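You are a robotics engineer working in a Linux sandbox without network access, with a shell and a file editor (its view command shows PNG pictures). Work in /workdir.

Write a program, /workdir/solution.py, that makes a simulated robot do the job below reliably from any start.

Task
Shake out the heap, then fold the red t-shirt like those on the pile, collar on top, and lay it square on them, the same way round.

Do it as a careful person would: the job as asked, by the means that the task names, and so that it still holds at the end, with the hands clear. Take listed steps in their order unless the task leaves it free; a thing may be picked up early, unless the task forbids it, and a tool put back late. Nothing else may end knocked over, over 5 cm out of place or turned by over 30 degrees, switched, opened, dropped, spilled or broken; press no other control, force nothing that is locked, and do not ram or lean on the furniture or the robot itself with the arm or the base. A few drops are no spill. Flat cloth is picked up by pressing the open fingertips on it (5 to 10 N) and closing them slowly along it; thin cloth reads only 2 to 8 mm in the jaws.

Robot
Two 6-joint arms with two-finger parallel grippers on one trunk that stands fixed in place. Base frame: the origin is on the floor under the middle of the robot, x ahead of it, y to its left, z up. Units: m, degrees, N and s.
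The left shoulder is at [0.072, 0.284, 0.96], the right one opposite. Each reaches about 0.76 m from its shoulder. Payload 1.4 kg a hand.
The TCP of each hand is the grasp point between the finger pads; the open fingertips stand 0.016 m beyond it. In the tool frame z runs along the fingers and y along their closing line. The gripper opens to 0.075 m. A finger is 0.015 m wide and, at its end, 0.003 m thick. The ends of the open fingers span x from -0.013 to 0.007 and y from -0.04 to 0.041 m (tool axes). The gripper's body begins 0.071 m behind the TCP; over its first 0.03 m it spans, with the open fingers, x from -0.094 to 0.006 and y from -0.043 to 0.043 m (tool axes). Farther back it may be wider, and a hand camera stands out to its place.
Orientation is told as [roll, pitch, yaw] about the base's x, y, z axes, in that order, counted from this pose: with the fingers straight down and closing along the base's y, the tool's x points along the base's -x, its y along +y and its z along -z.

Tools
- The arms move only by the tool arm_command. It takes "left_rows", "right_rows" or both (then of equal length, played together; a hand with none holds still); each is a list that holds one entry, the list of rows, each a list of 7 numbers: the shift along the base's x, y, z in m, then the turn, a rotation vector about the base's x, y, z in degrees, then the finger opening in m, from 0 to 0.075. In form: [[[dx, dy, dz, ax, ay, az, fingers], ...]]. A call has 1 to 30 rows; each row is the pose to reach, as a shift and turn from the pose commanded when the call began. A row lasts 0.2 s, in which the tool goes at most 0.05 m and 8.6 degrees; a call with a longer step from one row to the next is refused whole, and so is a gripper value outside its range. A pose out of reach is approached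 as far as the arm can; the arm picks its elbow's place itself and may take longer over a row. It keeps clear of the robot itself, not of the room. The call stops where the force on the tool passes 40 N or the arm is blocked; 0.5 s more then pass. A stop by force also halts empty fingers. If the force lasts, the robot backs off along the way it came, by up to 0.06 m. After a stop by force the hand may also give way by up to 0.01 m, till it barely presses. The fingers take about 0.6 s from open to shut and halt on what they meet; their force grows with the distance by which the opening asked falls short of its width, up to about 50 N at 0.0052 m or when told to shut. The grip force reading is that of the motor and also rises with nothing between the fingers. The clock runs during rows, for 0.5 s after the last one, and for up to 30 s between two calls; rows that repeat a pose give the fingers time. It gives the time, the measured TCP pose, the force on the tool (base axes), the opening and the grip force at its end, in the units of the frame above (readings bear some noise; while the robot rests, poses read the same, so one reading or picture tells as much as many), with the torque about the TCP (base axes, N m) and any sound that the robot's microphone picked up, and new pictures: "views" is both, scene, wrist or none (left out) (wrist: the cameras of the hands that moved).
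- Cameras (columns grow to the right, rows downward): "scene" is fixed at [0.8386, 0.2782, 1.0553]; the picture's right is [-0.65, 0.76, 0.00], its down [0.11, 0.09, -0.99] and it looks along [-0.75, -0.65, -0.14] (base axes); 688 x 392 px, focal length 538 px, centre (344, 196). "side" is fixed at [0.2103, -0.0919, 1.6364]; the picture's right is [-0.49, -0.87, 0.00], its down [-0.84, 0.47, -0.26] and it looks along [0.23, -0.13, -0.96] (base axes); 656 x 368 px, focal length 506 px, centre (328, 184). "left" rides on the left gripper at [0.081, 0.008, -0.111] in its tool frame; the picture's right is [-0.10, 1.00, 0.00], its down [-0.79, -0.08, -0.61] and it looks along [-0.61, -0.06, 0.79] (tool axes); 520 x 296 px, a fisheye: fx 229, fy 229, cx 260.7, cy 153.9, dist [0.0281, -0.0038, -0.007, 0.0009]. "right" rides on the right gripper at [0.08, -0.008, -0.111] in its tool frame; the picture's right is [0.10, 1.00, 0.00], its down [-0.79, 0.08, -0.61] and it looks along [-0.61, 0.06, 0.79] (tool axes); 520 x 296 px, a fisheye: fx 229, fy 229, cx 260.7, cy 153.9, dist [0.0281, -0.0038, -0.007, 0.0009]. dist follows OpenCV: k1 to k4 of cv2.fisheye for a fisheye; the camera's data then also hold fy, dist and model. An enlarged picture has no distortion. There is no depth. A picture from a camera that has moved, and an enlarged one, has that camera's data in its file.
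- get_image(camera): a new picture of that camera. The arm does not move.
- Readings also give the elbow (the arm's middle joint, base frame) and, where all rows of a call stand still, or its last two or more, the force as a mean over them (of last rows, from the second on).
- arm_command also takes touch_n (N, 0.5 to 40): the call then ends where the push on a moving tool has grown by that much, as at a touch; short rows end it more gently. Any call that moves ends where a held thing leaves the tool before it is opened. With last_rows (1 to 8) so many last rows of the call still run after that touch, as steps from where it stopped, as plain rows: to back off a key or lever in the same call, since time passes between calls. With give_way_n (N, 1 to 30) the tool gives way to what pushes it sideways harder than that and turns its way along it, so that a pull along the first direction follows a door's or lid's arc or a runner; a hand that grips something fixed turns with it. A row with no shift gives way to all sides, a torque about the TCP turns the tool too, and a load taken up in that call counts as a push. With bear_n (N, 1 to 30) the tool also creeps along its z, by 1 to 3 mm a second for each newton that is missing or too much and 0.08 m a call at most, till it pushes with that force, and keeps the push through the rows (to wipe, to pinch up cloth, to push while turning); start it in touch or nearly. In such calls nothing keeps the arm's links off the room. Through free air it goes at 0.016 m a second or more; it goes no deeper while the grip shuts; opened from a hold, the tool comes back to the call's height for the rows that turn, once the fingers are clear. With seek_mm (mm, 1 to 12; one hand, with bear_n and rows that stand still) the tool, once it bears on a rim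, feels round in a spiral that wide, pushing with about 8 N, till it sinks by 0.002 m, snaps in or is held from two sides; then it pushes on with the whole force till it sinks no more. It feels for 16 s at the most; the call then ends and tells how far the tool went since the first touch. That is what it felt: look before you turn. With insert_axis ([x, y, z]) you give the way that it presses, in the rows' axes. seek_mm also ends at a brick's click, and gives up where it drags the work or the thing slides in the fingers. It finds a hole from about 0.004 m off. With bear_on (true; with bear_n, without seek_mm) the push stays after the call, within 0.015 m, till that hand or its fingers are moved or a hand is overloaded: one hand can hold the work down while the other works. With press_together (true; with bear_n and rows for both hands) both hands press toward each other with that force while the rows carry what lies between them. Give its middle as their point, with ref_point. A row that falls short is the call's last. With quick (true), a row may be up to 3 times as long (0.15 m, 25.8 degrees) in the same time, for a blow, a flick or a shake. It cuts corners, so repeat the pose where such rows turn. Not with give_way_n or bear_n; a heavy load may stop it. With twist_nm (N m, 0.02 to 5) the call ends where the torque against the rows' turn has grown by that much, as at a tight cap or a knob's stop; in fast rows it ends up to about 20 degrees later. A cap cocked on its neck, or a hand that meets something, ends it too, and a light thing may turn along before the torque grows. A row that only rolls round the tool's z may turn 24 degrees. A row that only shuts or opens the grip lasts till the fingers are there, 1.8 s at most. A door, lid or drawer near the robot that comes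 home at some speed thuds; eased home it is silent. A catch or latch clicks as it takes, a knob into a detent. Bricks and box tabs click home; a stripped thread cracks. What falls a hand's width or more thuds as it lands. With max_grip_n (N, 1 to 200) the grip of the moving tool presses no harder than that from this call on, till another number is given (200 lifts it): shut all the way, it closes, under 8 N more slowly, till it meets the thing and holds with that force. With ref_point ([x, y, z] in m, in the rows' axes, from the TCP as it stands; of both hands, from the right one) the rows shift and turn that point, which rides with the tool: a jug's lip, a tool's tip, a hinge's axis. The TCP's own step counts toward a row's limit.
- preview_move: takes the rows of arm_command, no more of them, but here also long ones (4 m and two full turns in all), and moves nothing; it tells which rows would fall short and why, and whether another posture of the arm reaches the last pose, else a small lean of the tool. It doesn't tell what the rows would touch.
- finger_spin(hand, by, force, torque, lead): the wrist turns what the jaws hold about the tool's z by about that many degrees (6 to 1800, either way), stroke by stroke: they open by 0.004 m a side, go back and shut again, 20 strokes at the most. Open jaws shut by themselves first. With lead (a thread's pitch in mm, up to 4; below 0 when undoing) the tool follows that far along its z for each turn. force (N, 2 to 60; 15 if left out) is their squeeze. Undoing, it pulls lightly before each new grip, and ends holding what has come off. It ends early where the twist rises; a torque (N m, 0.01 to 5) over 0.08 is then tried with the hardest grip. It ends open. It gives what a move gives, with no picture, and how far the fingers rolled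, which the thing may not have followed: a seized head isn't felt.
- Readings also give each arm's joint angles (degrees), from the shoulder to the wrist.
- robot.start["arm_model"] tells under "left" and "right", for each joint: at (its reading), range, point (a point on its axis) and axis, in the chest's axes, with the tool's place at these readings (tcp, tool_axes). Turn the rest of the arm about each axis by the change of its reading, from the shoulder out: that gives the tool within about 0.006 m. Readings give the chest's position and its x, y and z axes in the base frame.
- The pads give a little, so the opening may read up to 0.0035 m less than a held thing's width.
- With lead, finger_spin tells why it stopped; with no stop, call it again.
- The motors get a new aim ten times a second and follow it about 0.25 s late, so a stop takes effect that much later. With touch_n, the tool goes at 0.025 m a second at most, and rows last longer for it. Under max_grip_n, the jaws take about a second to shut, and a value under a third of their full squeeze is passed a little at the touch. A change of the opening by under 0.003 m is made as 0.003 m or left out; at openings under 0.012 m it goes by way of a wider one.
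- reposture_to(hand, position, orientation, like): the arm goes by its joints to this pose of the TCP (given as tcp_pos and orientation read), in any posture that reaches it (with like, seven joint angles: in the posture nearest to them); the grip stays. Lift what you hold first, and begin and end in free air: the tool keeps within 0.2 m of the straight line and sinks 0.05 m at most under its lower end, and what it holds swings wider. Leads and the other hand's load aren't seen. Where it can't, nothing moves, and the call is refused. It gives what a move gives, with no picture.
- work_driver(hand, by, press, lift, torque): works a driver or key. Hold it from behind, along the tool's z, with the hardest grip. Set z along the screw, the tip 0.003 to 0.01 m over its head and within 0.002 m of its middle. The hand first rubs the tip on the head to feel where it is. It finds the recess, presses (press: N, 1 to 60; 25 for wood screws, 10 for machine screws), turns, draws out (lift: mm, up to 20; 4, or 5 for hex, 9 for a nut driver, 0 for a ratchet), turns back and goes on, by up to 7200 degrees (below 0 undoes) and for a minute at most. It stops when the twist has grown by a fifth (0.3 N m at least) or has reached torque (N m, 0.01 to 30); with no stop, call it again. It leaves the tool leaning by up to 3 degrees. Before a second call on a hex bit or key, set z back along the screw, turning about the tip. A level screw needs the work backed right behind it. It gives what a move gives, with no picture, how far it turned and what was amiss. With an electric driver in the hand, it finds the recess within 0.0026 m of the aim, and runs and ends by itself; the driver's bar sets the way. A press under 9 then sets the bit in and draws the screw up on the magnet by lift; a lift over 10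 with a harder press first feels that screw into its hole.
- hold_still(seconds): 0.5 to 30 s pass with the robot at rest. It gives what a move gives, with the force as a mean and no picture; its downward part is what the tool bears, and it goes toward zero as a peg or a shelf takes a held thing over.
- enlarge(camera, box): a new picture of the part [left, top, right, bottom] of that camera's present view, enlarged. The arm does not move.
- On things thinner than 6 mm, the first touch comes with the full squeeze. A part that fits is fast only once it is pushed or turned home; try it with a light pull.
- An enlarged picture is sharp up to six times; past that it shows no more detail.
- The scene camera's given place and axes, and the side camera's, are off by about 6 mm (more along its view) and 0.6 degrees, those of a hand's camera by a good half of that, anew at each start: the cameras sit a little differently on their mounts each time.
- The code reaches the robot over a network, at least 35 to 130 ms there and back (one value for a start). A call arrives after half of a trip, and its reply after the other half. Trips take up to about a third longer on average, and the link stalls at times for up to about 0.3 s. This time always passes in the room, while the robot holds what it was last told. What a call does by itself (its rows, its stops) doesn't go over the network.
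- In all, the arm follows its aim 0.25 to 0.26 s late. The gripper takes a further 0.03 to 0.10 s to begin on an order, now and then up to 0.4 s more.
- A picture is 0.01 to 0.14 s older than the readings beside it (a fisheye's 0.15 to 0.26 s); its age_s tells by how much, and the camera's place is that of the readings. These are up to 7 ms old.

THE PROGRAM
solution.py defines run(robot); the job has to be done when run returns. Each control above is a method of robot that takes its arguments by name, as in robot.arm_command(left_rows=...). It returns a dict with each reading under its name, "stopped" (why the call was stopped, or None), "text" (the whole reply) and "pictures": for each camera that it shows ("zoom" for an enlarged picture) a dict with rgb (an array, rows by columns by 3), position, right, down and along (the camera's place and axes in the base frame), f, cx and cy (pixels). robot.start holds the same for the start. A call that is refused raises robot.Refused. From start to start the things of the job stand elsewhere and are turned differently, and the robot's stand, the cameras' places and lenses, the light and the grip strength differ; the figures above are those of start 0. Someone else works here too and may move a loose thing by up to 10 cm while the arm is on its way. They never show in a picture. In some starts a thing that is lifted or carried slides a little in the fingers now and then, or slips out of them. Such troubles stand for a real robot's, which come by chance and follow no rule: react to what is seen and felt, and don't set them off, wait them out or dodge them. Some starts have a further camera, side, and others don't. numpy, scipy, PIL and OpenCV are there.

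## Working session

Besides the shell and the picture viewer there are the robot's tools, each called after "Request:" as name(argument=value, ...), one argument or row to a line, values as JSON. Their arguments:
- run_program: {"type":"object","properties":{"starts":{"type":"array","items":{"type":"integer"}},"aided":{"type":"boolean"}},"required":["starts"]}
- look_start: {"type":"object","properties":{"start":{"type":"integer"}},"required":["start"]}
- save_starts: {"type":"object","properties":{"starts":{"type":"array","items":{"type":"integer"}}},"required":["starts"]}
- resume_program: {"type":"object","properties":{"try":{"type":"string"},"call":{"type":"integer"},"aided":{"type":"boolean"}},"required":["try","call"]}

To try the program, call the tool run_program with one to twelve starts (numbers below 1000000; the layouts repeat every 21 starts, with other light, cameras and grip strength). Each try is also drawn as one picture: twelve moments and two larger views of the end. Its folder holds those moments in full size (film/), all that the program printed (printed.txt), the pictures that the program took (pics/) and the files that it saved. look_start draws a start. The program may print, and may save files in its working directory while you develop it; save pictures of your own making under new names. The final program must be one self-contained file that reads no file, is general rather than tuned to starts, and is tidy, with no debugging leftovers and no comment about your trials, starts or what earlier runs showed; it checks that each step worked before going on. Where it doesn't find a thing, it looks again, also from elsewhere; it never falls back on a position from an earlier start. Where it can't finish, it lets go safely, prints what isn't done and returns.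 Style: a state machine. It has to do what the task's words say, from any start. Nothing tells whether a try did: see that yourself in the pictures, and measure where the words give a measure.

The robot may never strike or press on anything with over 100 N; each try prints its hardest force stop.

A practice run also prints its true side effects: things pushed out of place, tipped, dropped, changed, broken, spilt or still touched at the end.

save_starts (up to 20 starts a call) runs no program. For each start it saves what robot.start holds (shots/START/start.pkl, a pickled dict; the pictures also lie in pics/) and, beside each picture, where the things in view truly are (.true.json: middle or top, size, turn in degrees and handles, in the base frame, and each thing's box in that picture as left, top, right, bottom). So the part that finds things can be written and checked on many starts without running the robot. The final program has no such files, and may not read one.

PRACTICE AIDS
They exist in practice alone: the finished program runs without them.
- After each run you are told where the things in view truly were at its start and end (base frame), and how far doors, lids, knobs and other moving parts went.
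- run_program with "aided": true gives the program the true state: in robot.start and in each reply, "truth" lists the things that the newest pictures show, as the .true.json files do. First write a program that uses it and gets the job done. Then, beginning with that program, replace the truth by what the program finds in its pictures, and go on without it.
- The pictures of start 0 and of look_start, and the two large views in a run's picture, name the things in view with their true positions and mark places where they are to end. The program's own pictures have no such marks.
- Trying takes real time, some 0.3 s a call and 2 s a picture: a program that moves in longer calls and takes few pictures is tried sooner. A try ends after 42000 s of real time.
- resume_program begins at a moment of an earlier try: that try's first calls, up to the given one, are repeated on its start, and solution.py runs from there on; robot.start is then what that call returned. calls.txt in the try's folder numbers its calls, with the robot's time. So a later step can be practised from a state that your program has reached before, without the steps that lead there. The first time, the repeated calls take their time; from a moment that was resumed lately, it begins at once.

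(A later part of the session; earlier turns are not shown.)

```bash
cd /workdir; ls; ls src; wc -l src/*.py; ls runs | tail -15; ls /tmp/*.py 2>/dev/null | head -30; cat solution.py; nproc
```

```text
build.py
calib_an.py
coll.py
ed.py
exp
fake.py
hand_masks.pkl
layouts.py
mont.py
pics
res.py
runs
seq.py
shots
show.py
solution.py
src
start0
top.py
tops.py
view
vs2.py
vsearch.py
__pycache__
base.py
dev.py
e_common.py
harness.py
p1_geom.py
p2_arms.py
p3_cam.py
p4_things.py
p5_shirt.py
p6_moves.py
p7_slide.py
p8_job.py
prog.py
   194 src/base.py
    41 src/dev.py
    91 src/e_common.py
    63 src/harness.py
   162 src/p1_geom.py
   130 src/p2_arms.py
   269 src/p3_cam.py
   115 src/p4_things.py
   168 src/p5_shirt.py
   275 src/p6_moves.py
   184 src/p7_slide.py
   357 src/p8_job.py
  1660 src/prog.py
  3709 total
028_start54
028_start55
028_start60
029_start63
029_start64
029_start66
029_start67
029_start70
029_start71
029_start73
029_start75
029_start76
029_start77
029_start79
029_start81
/tmp/a.py
/tmp/a1.py
/tmp/a2.py
/tmp/a3.py
/tmp/a4.py
/tmp/c1.py
/tmp/c2.py
/tmp/edit1.py
/tmp/f1.py
/tmp/fit.py
/tmp/g1.py
/tmp/g2.py
/tmp/g3.py
/tmp/k1.py
/tmp/k2.py
/tmp/k3.py
/tmp/k4.py
/tmp/k5.py
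/tmp/o1.py
/tmp/o2.py
/tmp/o3.py
/tmp/p6_old.py
/tmp/t.py
/tmp/t1.py
/tmp/t2.py
/tmp/t3.py
/tmp/t4.py
/tmp/t5.py
/tmp/t6.py
/tmp/t7.py
import sys; sys.path.insert(0,'/workdir/src')
from harness import *
prog.MOST_VISITS.update(inspect_shirt=8,fetch_pile=7,return_pile=8,stack=2)
n=start_no()
if n in(70,66,75): prog.HEM_TILT,prog.HEM_SPARE=60,.02
if n in(76,77,79): prog.ARC=.9
def flaw_of_fold(s,frame,side):
    w=[round(float(s.extent(frame,side,u,u+.06)),3) for u in np.arange(.02,.36,.06)]; log('    widths',side,w)
    if max(w)>.14: return 'a side is not folded'
Cloth.flaw_of_fold=flaw_of_fold
class J(Job):
    def face_up(self,cloth):
        r=Job.face_up(self,cloth); c=self.arms.robot.T['red t-shirt']['own_corners']; t=c[0][1]>c[1][1]
        log('    face_up',r,'true',t); return t
    def give_up(self,state): raise Stop
    def find_parcel(self,angle):
        parcel=prog.find_parcel(self.eyes,self.find_shirt().view,TABLE_Z); return parcel and parcel.turned_to(angle)
    def start_over(self,flaw): log('starting over',flaw); raise Stop
def run(robot):
    go(robot,minutes=120,cls=J)
2
```

```bash
cd /workdir; cat src/p1_geom.py src/p2_arms.py
```

```text
"""Shake out a red t-shirt, fold it like those on the pile and lay it on them."""
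from collections import Counter

import cv2
import numpy as np
from scipy.ndimage import map_coordinates
from scipy.optimize import least_squares
from scipy.spatial.transform import Rotation

HANDS = ('left', 'right')
TABLE_Z, TABLE_THICKNESS = 0.74, 0.03
UP = np.array([0., 0., 1.])


class Trouble(Exception):
    """A step did not work; the message says how."""


# ---------------------------------------------------------------- geometry

def rx(a):
    c, s = np.cos(np.radians(a)), np.sin(np.radians(a))
    return np.array([[1, 0, 0], [0, c, -s], [0, s, c]])


def ry(a):
    c, s = np.cos(np.radians(a)), np.sin(np.radians(a))
    return np.array([[c, 0, s], [0, 1, 0], [-s, 0, c]])


def rz(a):
    c, s = np.cos(np.radians(a)), np.sin(np.radians(a))
    return np.array([[c, -s, 0], [s, c, 0], [0, 0, 1]])


def to_rotvec(R):
    return Rotation.from_matrix(R).as_rotvec(degrees=True)


def from_rotvec(v):
    return Rotation.from_rotvec(v, degrees=True).as_matrix()


def heading(v):
    return np.degrees(np.arctan2(v[..., 1], v[..., 0]))


def wrap(a, period=360):
    return (a + period / 2) % period - period / 2


def unit(v):
    return v / np.linalg.norm(v, axis=-1, keepdims=True)


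def turned(vectors, angles):
    c, s = np.cos(np.radians(angles)), np.sin(np.radians(angles))
    return np.stack([c * vectors[..., 0] - s * vectors[..., 1], s * vectors[..., 0] + c * vectors[..., 1]], -1)


def towards(angle):
    return turned(np.array([1., 0.]), angle)


def at_height(xy, z):
    xy = np.asarray(xy, float)[..., :2]
    return np.concatenate([xy, np.full(xy.shape[:-1] + (1,), z)], -1)


class Frame:
    """A place and heading on the table: u runs along the heading, v to its left."""

    def __init__(self, x, y, angle):
        self.origin, self.angle = np.array([x, y], float), float(angle)
        self.axes, self.place = rz(angle)[:2, :2], np.array([x, y, angle], float)

    def world(self, uv):
        return self.origin + np.asarray(uv, float) @ self.axes.T

    def local(self, xy):
        return (np.asarray(xy, float)[..., :2] - self.origin) @ self.axes

    def moved(self, uv, turn=0.):
        return Frame(*self.world(uv), self.angle + turn)


# -------------------------------------------------------------- kinematics

DOWN = np.diag([-1., 1., -1.])
SIDE = {'left': 1., 'right': -1.}
BASE = {'left': np.array([0.06, 0.3, 0.96]), 'right': np.array([0.06, -0.3, 0.96])}
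UPPER_ARM, FOREARM, FOREARM_RISE, WRIST_LINK = 0.264, 0.245, 0.06, 0.074
WRIST_TO_TCP = np.array([0.044, 0., 0.1663])
TCP_TO_CAMERA = np.array([0.081, 0., -0.111])
TRUNK_FRONT, TRUNK_TOP = 0.165, 0.93
FINGERTIP = 0.016
JOINT_LOW = np.array([-148., -88., 18., -88., 2., -118.])
JOINT_HIGH = np.array([173., 118., 175., 88., 178., 118.])


def tool(yaw=0., lean=0., roll=0.):
    """Fingers down, leaned towards the heading `yaw`, closing across it unless rolled."""
    return rz(yaw) @ ry(-lean) @ rz(roll) @ DOWN


def forward(hand, q):
    s = -SIDE[hand]
    R = rz(s * q[0])
    p = BASE[hand] + R @ [0.02, 0, 0]
    R = R @ ry(q[1])
    p = p + R @ [0, 0, UPPER_ARM]
    R = R @ ry(q[2] - 90)
    p = p + R @ [FOREARM, 0, FOREARM_RISE]
    R = R @ ry(q[3] - 90)
    p = p + R @ [0, 0, -WRIST_LINK]
    R = R @ rx(-s * (q[4] - 90)) @ rz(-s * q[5]) @ DOWN
    return p + R @ WRIST_TO_TCP, R


def inverse(hand, p, R):
    s = -SIDE[hand]
    w = p - R @ WRIST_TO_TCP - BASE[hand]
    azimuth = heading(w)
    M = rz(-azimuth) @ R @ DOWN
    pitch = np.arctan2(M[0, 2], M[2, 2])
    swing = np.degrees(np.arcsin(np.clip(-M[1, 2], -1, 1)))
    roll = np.degrees(np.arctan2(M[1, 0], M[1, 1]))
    x = np.hypot(w[0], w[1]) - 0.02 + WRIST_LINK * np.sin(pitch)
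    z = w[2] + WRIST_LINK * np.cos(pitch)
    fore = np.hypot(FOREARM, FOREARM_RISE)
    c = (x * x + z * z - UPPER_ARM ** 2 - fore ** 2) / (2 * UPPER_ARM * fore)
    if abs(c) > 1:
        return None
    bend = np.arccos(c)
    q2 = np.degrees(np.arctan2(x, z) - np.arctan2(fore * np.sin(bend), UPPER_ARM + fore * c))
    q3 = np.degrees(bend + np.arctan2(FOREARM_RISE, FOREARM))
    return np.array([s * azimuth, q2, q3, np.degrees(pitch) - q2 - q3 + 180, 90 - s * swing, -s * roll])


def slack(hand, p, R):
    """Degrees left to the nearest joint limit; negative when the pose is out of reach."""
    q = inverse(hand, np.asarray(p, float), R)
    return -99. if q is None else min((q - JOINT_LOW).min(), (JOINT_HIGH - q).min())


def within_reach(hand, p, R, most=0.06):
    """The pose itself or, if it lies just beyond the arm's reach, the nearest one towards the shoulder."""
    inward = unit(BASE[hand] - p + R @ WRIST_TO_TCP)
    for distance in np.arange(0, most, 0.002):
        if inverse(hand, p + (distance - 0.003) * inward, R) is not None and slack(hand, p + distance * inward, R) > 0.5:
            return p + distance * inward, R
    return p, R


def trunk_gap(p, R):
    """How far the hand's camera and wrist stay in front of the trunk."""
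    return min((p + R @ TCP_TO_CAMERA)[0] - 0.02, (p - R @ WRIST_TO_TCP)[0] - 0.037) - TRUNK_FRONT


def read_pose(reply, hand):
    turn = Rotation.from_euler('xyz', reply[hand + '_orientation'], degrees=True)
    return np.array(reply[hand + '_tcp_pos']), turn.as_matrix() @ DOWN


def leaning(hand, p, yaw=0., lean=0., roll=0.):
    """The pose at p, within reach, whose lean and roll are nearest to the wished ones."""
    p = np.array(p, float)
    rolls = np.linspace(roll, 0, 1 + int(abs(roll) / 8))
    for _, t, r in sorted((abs(t - lean) + abs(r - roll) / 2, t, r) for t in range(-30, 111, 2) for r in rolls):
        R = tool(yaw, t, r)
        if slack(hand, p, R) > 4 and (p[2] > TRUNK_TOP or trunk_gap(p, R) > 0):
            return p, R
    raise Trouble(f'the {hand} hand cannot reach {np.round(p, 2)}')


# ------------------------------------------------------------------ motion

class Arms:
    """Keeps the commanded poses and sends rows to the robot."""

    def __init__(self, robot):
        self.robot, self.reply = robot, robot.start
        self.aim = {h: read_pose(self.reply, h) for h in HANDS}
        self.opening = {h: self.width(h) if self.width(h) > 0.015 else 0. for h in HANDS}
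        self.in_step, self.deeper = True, {h: 0. for h in HANDS}

    def width(self, hand):
        return min(self.reply[hand + '_gripper_width'], 0.075)

    def holds(self, hand):
        return self.opening[hand] == 0 and self.width(hand) > 0.0008

    def path(self, *hands):
        return Path(self, hands or HANDS)

    def play(self, rows, views=None, **options):
        count = len(next(iter(rows.values())))
        for first in range(0, count, 30):
            part = {h: r[first:first + 30] for h, r in rows.items()}
            arguments = {h + '_rows': [[[*map(float, p - self.aim[h][0]), *map(float, to_rotvec(R @ self.aim[h][1].T)),
                                         float(opening)] for p, R, opening in r]] for h, r in part.items()}
            if views and first + 30 >= count:
                arguments['views'] = views
            try:
                self.reply = self.robot.arm_command(**arguments, **options)
            except self.robot.Refused as refusal:
                raise Trouble(f'a move was refused: {refusal}')
            short = next((line for line in self.reply['text'].splitlines() if 'out of reach' in line), None)
            cut = self.reply['stopped'] or short
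            if 'touch_n' in options and cut and "row's line" in cut:
                self.aim.update({h: self._reached(h, r[-1][0]) for h, r in part.items()})
                break
            for h, r in part.items():
                self.aim[h] = read_pose(self.reply, h) if cut else r[-1][:2]
                self.opening[h] = r[-1][2] if not cut else self.width(h) if self.width(h) > 0.015 else 0.
            if cut:
                self.in_step &= not short
                raise Trouble(cut)
        return self.reply

    def _reached(self, hand, goal):
        """The commanded pose after a touch has ended a straight move to the goal."""
        start, R = self.aim[hand]
        way = unit(goal - start)
        return start + way * (way @ (read_pose(self.reply, hand)[0] - start)), R

    def get_in_step(self):
        """After a move fell short, the commanded poses are known only roughly: set them anew."""
        if not self.in_step:
            for hand, (p, R) in self.aim.items():
                angles = Rotation.from_matrix(R @ DOWN).as_euler('xyz', degrees=True)
                try:
                    self.reply = self.robot.reposture_to(hand=hand, position=p.tolist(), orientation=angles.tolist(),
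                                                         like=self.reply[hand + '_joint angles'])
                except self.robot.Refused:
                    self.aim[hand] = read_pose(self.reply, hand)
            self.in_step = True


class Path:
    """Rows for one or both hands, put together stretch by stretch."""

    def __init__(self, arms, hands):
        self.arms, self.rows = arms, {h: [] for h in hands}
        self.at, self.opening = dict(arms.aim), dict(arms.opening)

    @staticmethod
    def _between(hand, start, goal, count, by_joints):
        """Poses along the straight line or, if so wished or that leaves the reach, along the joints' way."""
        steps = np.arange(1, count + 1) / count
        turn = to_rotvec(goal[1] @ start[1].T)
        line = [within_reach(hand, start[0] + (goal[0] - start[0]) * s, from_rotvec(turn * s) @ start[1]) for s in steps]
        a, b = inverse(hand, *start), inverse(hand, *goal)
        if a is None or b is None or not by_joints and all(slack(hand, *pose) > 0.4 for pose in line):
            return line
        return [forward(hand, a + (b - a) * s) for s in steps]

    def to(self, goals, step=0.047, turn=8.3, rows=1, by_joints=False, opening=None):
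        """Move the given hands together, in as few rows as the step and turn per row allow."""
        goals = {h: within_reach(h, np.array(g[0], float), g[1], 0.15) for h, g in goals.items()}
        while True:
            poses = {h: self._between(h, self.at[h], g, rows, by_joints) for h, g in goals.items()}
            need = max([max(np.linalg.norm(b[0] - a[0]) / step, np.linalg.norm(to_rotvec(b[1] @ a[1].T)) / turn)
                        for h in poses for a, b in zip([self.at[h]] + poses[h], poses[h])], default=0)
            if need <= 1 or rows > 90:
                break
            rows = max(rows + 1, int(rows * need))
        for h in self.rows:
            begin = self.opening[h]
            if h in goals:
                self.at[h] = goals[h]
                self.opening[h] = begin if opening is None else opening
            widths = np.linspace(begin, self.opening[h], rows + 1)[1:]
            self.rows[h] += [(*pose, w) for pose, w in zip(poses.get(h, [self.at[h]] * rows), widths)]
        return self

    def by(self, shift, hands=None, **how):
        return self.to({h: (self.at[h][0] + shift, self.at[h][1]) for h in hands or self.rows}, **how)

    def wait(self, rows=1):
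        return self.to({}, rows=rows)

    def fingers(self, opening, hands=None):
        """Set the opening for the rows that follow."""
        self.opening.update({h: opening for h in hands or self.rows})
        return self

    def run(self, **options):
        rows, self.rows = self.rows, {h: [] for h in self.rows}
        reply = self.arms.play(rows, **options)
        self.at, self.opening = dict(self.arms.aim), dict(self.arms.opening)
        return reply
```

```bash
cd /workdir; cat src/p3_cam.py src/p4_things.py
```

```text
# ----------------------------------------------------------------- cameras

class View:
    """A picture with its camera, which may be turned about the fingertips to correct it."""

    def __init__(self, picture, hand, reply):
        self.picture, self.rgb, self.hand, self.reply = picture, picture['rgb'], hand, reply
        self.pivot, R = read_pose(reply, hand)
        azimuth = heading(self.pivot - R @ WRIST_TO_TCP - BASE[hand])
        pitch_axis = rz(azimuth)[:, 1]
        self.wrist_axes = np.array([pitch_axis, unit(np.cross(pitch_axis, R[:, 2])), R[:, 2]]).T
        self.clear = clear_of_hand(picture, reply[hand + '_gripper_width'])
        self.correct(np.zeros(3))

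    def correct(self, turn, shift=0.):
        c, R = self.picture, from_rotvec(turn)
        self.turn, self.shift = turn, shift
        self.position = self.pivot + R @ (c['position'] - self.pivot) + shift
        self.axes = R @ np.array([c['right'], c['down'], c['along']]).T
        return self

    def _distort(self, angle):
        k, a = self.picture['dist'], angle * angle
        return 1 + a * (k[0] + a * (k[1] + a * (k[2] + a * k[3])))

    def project(self, points):
        c = self.picture
        x, y, z = np.moveaxis((np.asarray(points, float) - self.position) @ self.axes, -1, 0)
        if 'dist' in c:
            r = np.hypot(x, y) + 1e-12
            angle = np.arctan2(r, z)
            scale = angle * self._distort(np.minimum(angle, 1.4)) / r
        else:
            scale = 1 / np.maximum(z, 1e-6)
        return np.stack([c['cx'] + c['f'] * scale * x, c['cy'] + c.get('fy', c['f']) * scale * y], -1)

    def rays(self, pixels):
        c = self.picture
        x = (pixels[..., 0] - c['cx']) / c['f']
        y = (pixels[..., 1] - c['cy']) / c.get('fy', c['f'])
        z = np.ones_like(x)
        if 'dist' in c:
            angle = r = np.hypot(x, y) + 1e-12
            for _ in range(6):
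                angle = r / self._distort(angle)
            z = r / np.tan(angle)
        return unit(np.stack([x, y, z], -1)) @ self.axes.T

    def on_plane(self, pixels, z):
        d = self.rays(np.asarray(pixels, float))
        return self.position + d * ((z - self.position[2]) / d[..., 2])[..., None]


def sample(image, pixels, order=1):
    return map_coordinates(image, pixels.reshape(-1, 2).T[::-1], order=order).reshape(pixels.shape[:-1])


def clear_of_hand(picture, opening):
    """Mask of the pixels that neither the gripper nor the lens's rim covers."""
    mask = np.zeros(picture['rgb'].shape[:2], np.uint8)
    if 'dist' not in picture:
        return mask + 1
    cv2.circle(mask, (260, 154), 250, 1, -1)
    mask[:2] = mask[-2:] = 0
    for s in (-1, 1):
        finger = np.array([(-14, 108), (14, 108), (100, 215), (100, 296), (-14, 296)], float)
        finger[:, 0] = 260 + s * (finger[:, 0] + 760 * opening)
        cv2.fillPoly(mask, [finger.astype(np.int32)], 0)
    mask[212:, 130:395] = 0
    return mask


def table_colour(view):
    """The table top's colour as this camera shows it."""
    pixels = view.project(at_height(np.mgrid[0.42:0.8:0.02, -0.9:0.28:0.02].reshape(2, -1).T, TABLE_Z))
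    pixels = pixels[sample(view.clear, pixels, 0) > 0].astype(int)
    colours = view.rgb[pixels[:, 1], pixels[:, 0]].astype(float)
    return np.median(colours[colours[:, 2] >= np.median(colours[:, 2])], 0) if len(colours) > 30 else None


class TableEdges:
    """The table's near edge (0) and left edge (1) as one hand-camera view shows them."""

    INWARD = np.array([[1., 0, 0], [0, -1, 0]])

    def __init__(self, view, white):
        self.view = view
        rgb = cv2.GaussianBlur(view.rgb.astype(np.float32), (0, 0), 0.9) / white
        light = rgb.mean(2)
        likeness = light - 1.5 * (rgb.max(2) - rgb.min(2))
        self.likeness = np.minimum(likeness / np.percentile(likeness[view.clear > 0], 85), 1.2)
        self.on_table = np.clip((self.likeness - 0.5) / 0.15, 0, 1) * view.clear
        self.rays = [np.zeros((0, 3))] * 2

    def _line(self, edge, offset, span, slope, count):
        """Pixels along an edge and the pixel directions that lead onto the table."""
        along = np.linspace(*span, count)
        across = np.asarray(offset)[..., None] + np.asarray(slope)[..., None] * (along - np.mean(span))
        along = np.broadcast_to(along, across.shape)
        points = at_height(np.stack([along, across] if edge else [across, along], -1), TABLE_Z)
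        pixels = self.view.project(points)
        normal = unit(np.gradient(pixels, axis=-2))[..., ::-1] * [1, -1]
        inward = self.view.project(points + 0.003 * self.INWARD[edge]) - pixels
        return pixels, normal * np.sign((normal * inward).sum(-1, keepdims=True))

    def search(self, edge, limits, span, most_slope):
        """Find the edge among the lines within these limits; returns its offset, or None."""
        offset, slope = np.meshgrid(np.arange(*limits, 0.003), np.arange(-most_slope, most_slope, 0.008))
        pixels, inward = self._line(edge, offset, span, slope, 50)
        inner, outer = pixels + 2.5 * inward, pixels - 2.5 * inward
        step = np.clip(sample(self.likeness, inner) - sample(self.likeness, outer), 0, 0.25)
        weight = sample(self.on_table, inner) * sample(self.on_table, pixels + 10 * inward)
        strength = (step * weight * sample(self.view.clear, outer, 0)).mean(-1)
        best = np.unravel_index(strength.argmax(), strength.shape)
        if strength[best] > 0.035:
            self._trace(edge, *self._line(edge, offset[best], span, slope[best], 100))
            return offset[best]

    def _trace(self, edge, pixels, inward):
        """Keep the rays through the steepest steps close to a line."""
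        s = np.arange(-4.5, 4.51, 0.5)
        across = pixels[:, None] + s[:, None] * inward[:, None]
        profile = sample(self.likeness, across)
        step = profile[:, 4:] - profile[:, :-4]
        rows, best = np.arange(len(step)), step.argmax(1).clip(1, step.shape[1] - 2)
        a, b, c = (step[rows, best + i] for i in (-1, 0, 1))
        found = pixels + (s[2:-2][best] + 0.25 * (a - c) / np.minimum(a - 2 * b + c, -1e-6))[:, None] * inward
        good = (b > 0.06) & (b >= a) & (b >= c) & (sample(self.view.clear, across, 0).min(1) > 0)
        self.rays[edge] = self.view.rays(found[good & (sample(self.on_table, across[:, -1]) > 0.5)]) @ self.view.axes

    def misfit(self, corner):
        """How far, in pixels, the traced edges lie off those through the table's corner.

        From in front of the table, the lower edge of its top may have been traced instead of the upper one.
        """
        def off(edge, z):
            normal = unit(np.cross(at_height(corner, z) - self.view.position, np.cross(self.INWARD[edge], UP)))
            return self.rays[edge] @ self.view.axes.T @ normal * self.view.picture['f']

        upper, lower = off(0, TABLE_Z), off(0, TABLE_Z - TABLE_THICKNESS * (self.view.position[0] < corner[0]))
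        return np.r_[np.where(abs(upper) < abs(lower), upper, lower), off(1, TABLE_Z)]


def robust_fit(misfits, priors, start):
    """Least squares that lets go of outliers among the misfits (pixels)."""
    x = np.array(start, float)
    for scale in (4., 0.7):
        def errors(y):
            m = misfits(y)
            return np.r_[0.5 * np.sign(m) * np.sqrt(np.log1p((m / scale) ** 2)), priors(y)]
        x = least_squares(errors, x, max_nfev=30).x
    misfits(x)
    return x


class Eyes:
    """Takes hand-camera pictures and corrects their cameras by the table's edges.

    The hands are truly turned a few degrees off their readings, about the fingertips.
    """

    def __init__(self, robot):
        self.robot = robot
        self.wrist_error = {h: np.zeros(3) for h in HANDS}
        self.white, self.corner, self.seen = {}, None, []

    def view(self, reply, hand):
        view = View(reply['pictures'][hand], hand, reply)
        return view.correct(view.wrist_axes @ self.wrist_error[hand])

    def calibrate(self, reply):
        """Add this reply's pictures to those that fix the table's near left corner and the wrists' errors."""
        for hand in HANDS:
            if hand in reply['pictures']:
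                view = self.view(reply, hand)
                white = self.white.get(hand, table_colour(view))
                if white is not None:
                    self.white[hand] = white
                    self.seen.append(TableEdges(view, white))
                    self._find_edges(self.seen[-1], 0.05)
        if self.corner is None:
            return False

        def misfits(x):
            for edges, own in zip(self.seen, x[8:].reshape(-1, 6)):
                wrist = x[2:8].reshape(2, 3)[HANDS.index(edges.view.hand)]
                edges.view.correct(edges.view.wrist_axes @ wrist + own[:3], own[3:] / 1000)
            return np.concatenate([edges.misfit(self.corner + x[:2] / 1000) for edges in self.seen])

        spread = np.r_[100, 100, [2.5, 1.5, 3.5] * 2, [0.7, 0.7, 0.7, 3, 3, 3] * len(self.seen)]
        x = robust_fit(misfits, lambda x: x / spread,
                       np.r_[0, 0, self.wrist_error['left'], self.wrist_error['right'], np.zeros(6 * len(self.seen))])
        self.corner = self.corner + x[:2] / 1000
        self.wrist_error = dict(zip(HANDS, x[2:8].reshape(2, 3)))
        return True

    def _find_edges(self, edges, doubt):
        y = edges.view.position[1]
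        half = 1.6 * (edges.view.position[2] - TABLE_Z)
        span = max(y - half, -0.95), min(y + half, 0.28)
        if self.corner is None:
            near = edges.search(0, (0.12, 0.55), span, 0.16)
            left = near and edges.search(1, (0.15, 0.6), (near + 0.04, near + 0.45), 0.16)
            self.corner = np.array([near, left]) if left else None
        else:
            near, left = self.corner
            doubt_left = doubt * (1 + 2 * abs(left - y))
            edges.search(0, (near - doubt, near + doubt), span, 3 * doubt)
            edges.search(1, (left - doubt_left, left + doubt_left), (near + 0.02, near + min(half, 0.55)), 3 * doubt)

    def survey(self, reply, hand):
        """A view from afar, set right by the table's edges in it."""
        view = self.view(reply, hand)
        edges, turn = TableEdges(view, self.white[hand]), view.turn
        self._find_edges(edges, 0.03)

        def misfits(x):
            view.correct(turn + x[:3], x[3:] / 1000)
            return edges.misfit(self.corner)

        robust_fit(misfits, lambda x: x / [0.8, 0.8, 0.8, 3, 3, 3], np.zeros(6))
        return view

    def enlarged(self, view, points):
        """A sharper picture of these points from the camera that took the view."""
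        pixels = view.project(points)
        size = view.rgb.shape[1::-1]
        low = np.clip(pixels.min(0), 0, np.subtract(size, 24))
        high = np.clip(pixels.max(0), low + 24, size)
        picture = self.robot.enlarge(camera=view.hand, box=[int(v) for v in (*low, *high)])['pictures']['zoom']
        return View(picture, view.hand, view.reply).correct(view.turn, view.shift)

    def top(self, view, z, box=None, cell=0.002):
        near, left = self.corner
        return TopView(view, self.white[view.hand], z, box or (near - 0.08, near + 0.78, left - 1.38, left + 0.04), cell)


class TopView:
    """A picture redrawn as a map of the plane at height z: rows run along x, columns along y."""

    def __init__(self, view, white, z, box, cell):
        self.view, self.z, self.cell, self.origin = view, z, cell, np.array([box[0], box[2]])
        self.points = np.moveaxis(np.mgrid[box[0]:box[1]:cell, box[2]:box[3]:cell], 0, -1)
        pixels = view.project(at_height(self.points, z)).astype(np.float32)
        self.rgb = (cv2.remap(view.rgb, pixels, None, cv2.INTER_CUBIC) + 3.) / (white + 3)
        self.clear = cv2.remap(view.clear, pixels, None, cv2.INTER_NEAREST) > 0
        r, g, b = np.moveaxis(np.log(cv2.GaussianBlur(self.rgb, (0, 0), 1.)), -1, 0)
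        self.hue, self.chroma = np.degrees(np.arctan2(g - b, r - g)), np.hypot(g - b, r - g)

    def coloured(self, hues, chroma):
        mask = (self.hue > hues[0]) & (self.hue < hues[1]) & (self.chroma > chroma) & (self.rgb.max(2) > 0.15)
        return cv2.morphologyEx((mask & self.clear).astype(np.uint8), cv2.MORPH_OPEN, np.ones((3, 3), np.uint8))

    def outline(self, mask):
        """The outline of the largest patch, as points on the table, and its area."""
        contours = cv2.findContours(mask, cv2.RETR_EXTERNAL, cv2.CHAIN_APPROX_NONE)[0]
        if not contours:
            return np.zeros((0, 2)), 0.
        contour = max(contours, key=cv2.contourArea)
        return self.origin + contour[:, 0, ::-1] * self.cell, cv2.contourArea(contour) * self.cell ** 2

    def in_sight(self, points):
        """Which of the points lie well within what the camera sees."""
        return self.value(cv2.erode(self.clear.astype(np.uint8), np.ones((5, 5))), points, 0) > 0

    def value(self, image, points, order=1):
        return sample(image, ((points - self.origin) / self.cell)[..., ::-1], order)


# ---------------------------------------------------------- tray and pile

RED = (-15, 30), 0.33
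CARDBOARD = (34, 63), 0.17
TRAY_HEIGHT = 0.055
PILE_HEIGHT, SHIRT_HEIGHT = 0.042, 0.02
PILE_TOP = TABLE_Z + PILE_HEIGHT


class Box(Frame):
    """A rectangle on the table; `half` holds half its length (along u) and half its width."""

    def __init__(self, x, y, angle, half):
        super().__init__(x, y, angle)
        self.half = np.array(half, float)

    def corners(self):
        return self.world(self.half * [(-1, -1), (1, -1), (1, 1), (-1, 1)])

    def turned_to(self, angle):
        """The same rectangle, described by the one of its four headings nearest to angle."""
        quarters = int(np.round(wrap(angle - self.angle) / 90))
        return Box(*self.origin, wrap(self.angle + 90 * quarters), self.half[::-1] if quarters % 2 else self.half)

    def lengthwise(self, angle):
        """The same rectangle, headed along its longer side and within a right angle of angle."""
        longer = self.angle + (90 if self.half[1] > self.half[0] else 0)
        return self.turned_to(angle + wrap(longer - angle, 180))

    def gap(self, places, half):
        """The clearance to rectangles of this half size at these places (rows of x, y, angle)."""
        offset, angle = self.local(places[..., :2]), places[..., 2] - self.angle
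        c, s = abs(np.cos(np.radians(angle)))[..., None], abs(np.sin(np.radians(angle)))[..., None]
        along_own = abs(offset) - self.half - c * half - s * half[::-1]
        along_theirs = abs(turned(offset, -angle)) - half - c * self.half - s * self.half[::-1]
        return np.maximum(along_own, along_theirs).max(-1)


def outside(polygon, points):
    """Signed distance of points from a convex, anticlockwise polygon."""
    normals = unit(np.roll(polygon, -1, 0) - polygon)[:, ::-1] * [1, -1]
    return ((points[:, None] - polygon) * normals).sum(-1).max(1)


def fit_box(top, mask, depth, tolerance):
    """The upright box, with its top in the map's plane, that has the mask's outline; None if there is none."""
    outline, area = top.outline(cv2.morphologyEx(mask, cv2.MORPH_CLOSE, np.ones((5, 5), np.uint8)))
    if area < 0.02:
        return None
    (x, y), size, angle = cv2.minAreaRect(outline.astype(np.float32))
    seen = top.in_sight(outline)
    if seen.mean() < 0.85:
        return None
    eye = top.view.position
    shrink = (eye[2] - top.z) / (eye[2] - top.z + depth)

    def errors(p):
        rim = Box(*p[:3], p[3:]).corners()
        hull = np.vstack([rim, eye[:2] + (rim - eye[:2]) * shrink])
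        return outside(hull[cv2.convexHull(hull.astype(np.float32), returnPoints=False)[:, 0]], outline[seen][::2])

    fit = least_squares(errors, [x, y, angle, size[0] / 2, size[1] / 2], loss='cauchy', f_scale=0.003,
                        x_scale=[1, 1, 400, 1, 1])
    return Box(*fit.x[:3], fit.x[3:]) if np.percentile(abs(fit.fun), 70) < tolerance and min(fit.x[3:]) > 0.06 else None


def find_tray(eyes, view):
    top = eyes.top(view, TABLE_Z + TRAY_HEIGHT)
    return fit_box(top, top.coloured(*CARDBOARD), TRAY_HEIGHT, 0.005)


def pile_mask(top):
    """Cloth that is neither red nor the colour of cardboard."""
    return top.coloured((65, 181), 0.25) | top.coloured((-181, -60), 0.2)


def find_pile(eyes, view):
    top = eyes.top(view, PILE_TOP - 0.005)
    return fit_box(top, pile_mask(top), PILE_HEIGHT - 0.01, 0.008)


def find_stack(eyes, view):
    """The pile with the red shirt on it."""
    top = eyes.top(view, PILE_TOP + SHIRT_HEIGHT / 2)
    return fit_box(top, pile_mask(top) | top.coloured(*RED), PILE_HEIGHT + SHIRT_HEIGHT / 2 - 0.005, 0.012)


def find_parcel(eyes, view, z):
    """The folded red shirt, where it lies at height z."""
    top = eyes.top(view, z + SHIRT_HEIGHT * 0.7)
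    return fit_box(top, top.coloured(*RED), SHIRT_HEIGHT / 2, 0.012)


def neckline(eyes, view, neck, z):
    """How clearly the round seam of a collar's front stands out from the cloth's grain.

    The frame `neck` lies in the middle of the shirt's upper edge and heads away from its body.
    """
    zoom = eyes.enlarged(view, at_height(neck.world([(0.01, -0.08), (0.01, 0.08), (-0.11, -0.08), (-0.11, 0.08)]), z))
    x, y = neck.origin
    top = eyes.top(zoom, z, (x - 0.15, x + 0.15, y - 0.15, y + 0.15), 0.0005)
    shade = np.log(top.rgb.mean(2)).astype(np.float32)
    seams = cv2.GaussianBlur(shade, (0, 0), 7) - cv2.GaussianBlur(shade, (0, 0), 2)
    u, v, radius = (a[..., None] for a in np.mgrid[-0.085:-0.045:0.001, -0.014:0.0141:0.002, 0.045:0.066:0.005])
    around = np.radians(np.linspace(-55, 55, 60))

    def darkness(bend):
        rise = 1 - np.cos(around)
        arcs = np.stack([u + radius * (rise if bend > 0 else rise.max() - rise), v + radius * np.sin(around)], -1)
        return np.percentile(top.value(seams, neck.world(arcs)), 35, axis=-1)

    like_a_collar, the_other_way = darkness(1), darkness(-1)
    return (like_a_collar.max() - the_other_way.mean()) / the_other_way.std()
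```

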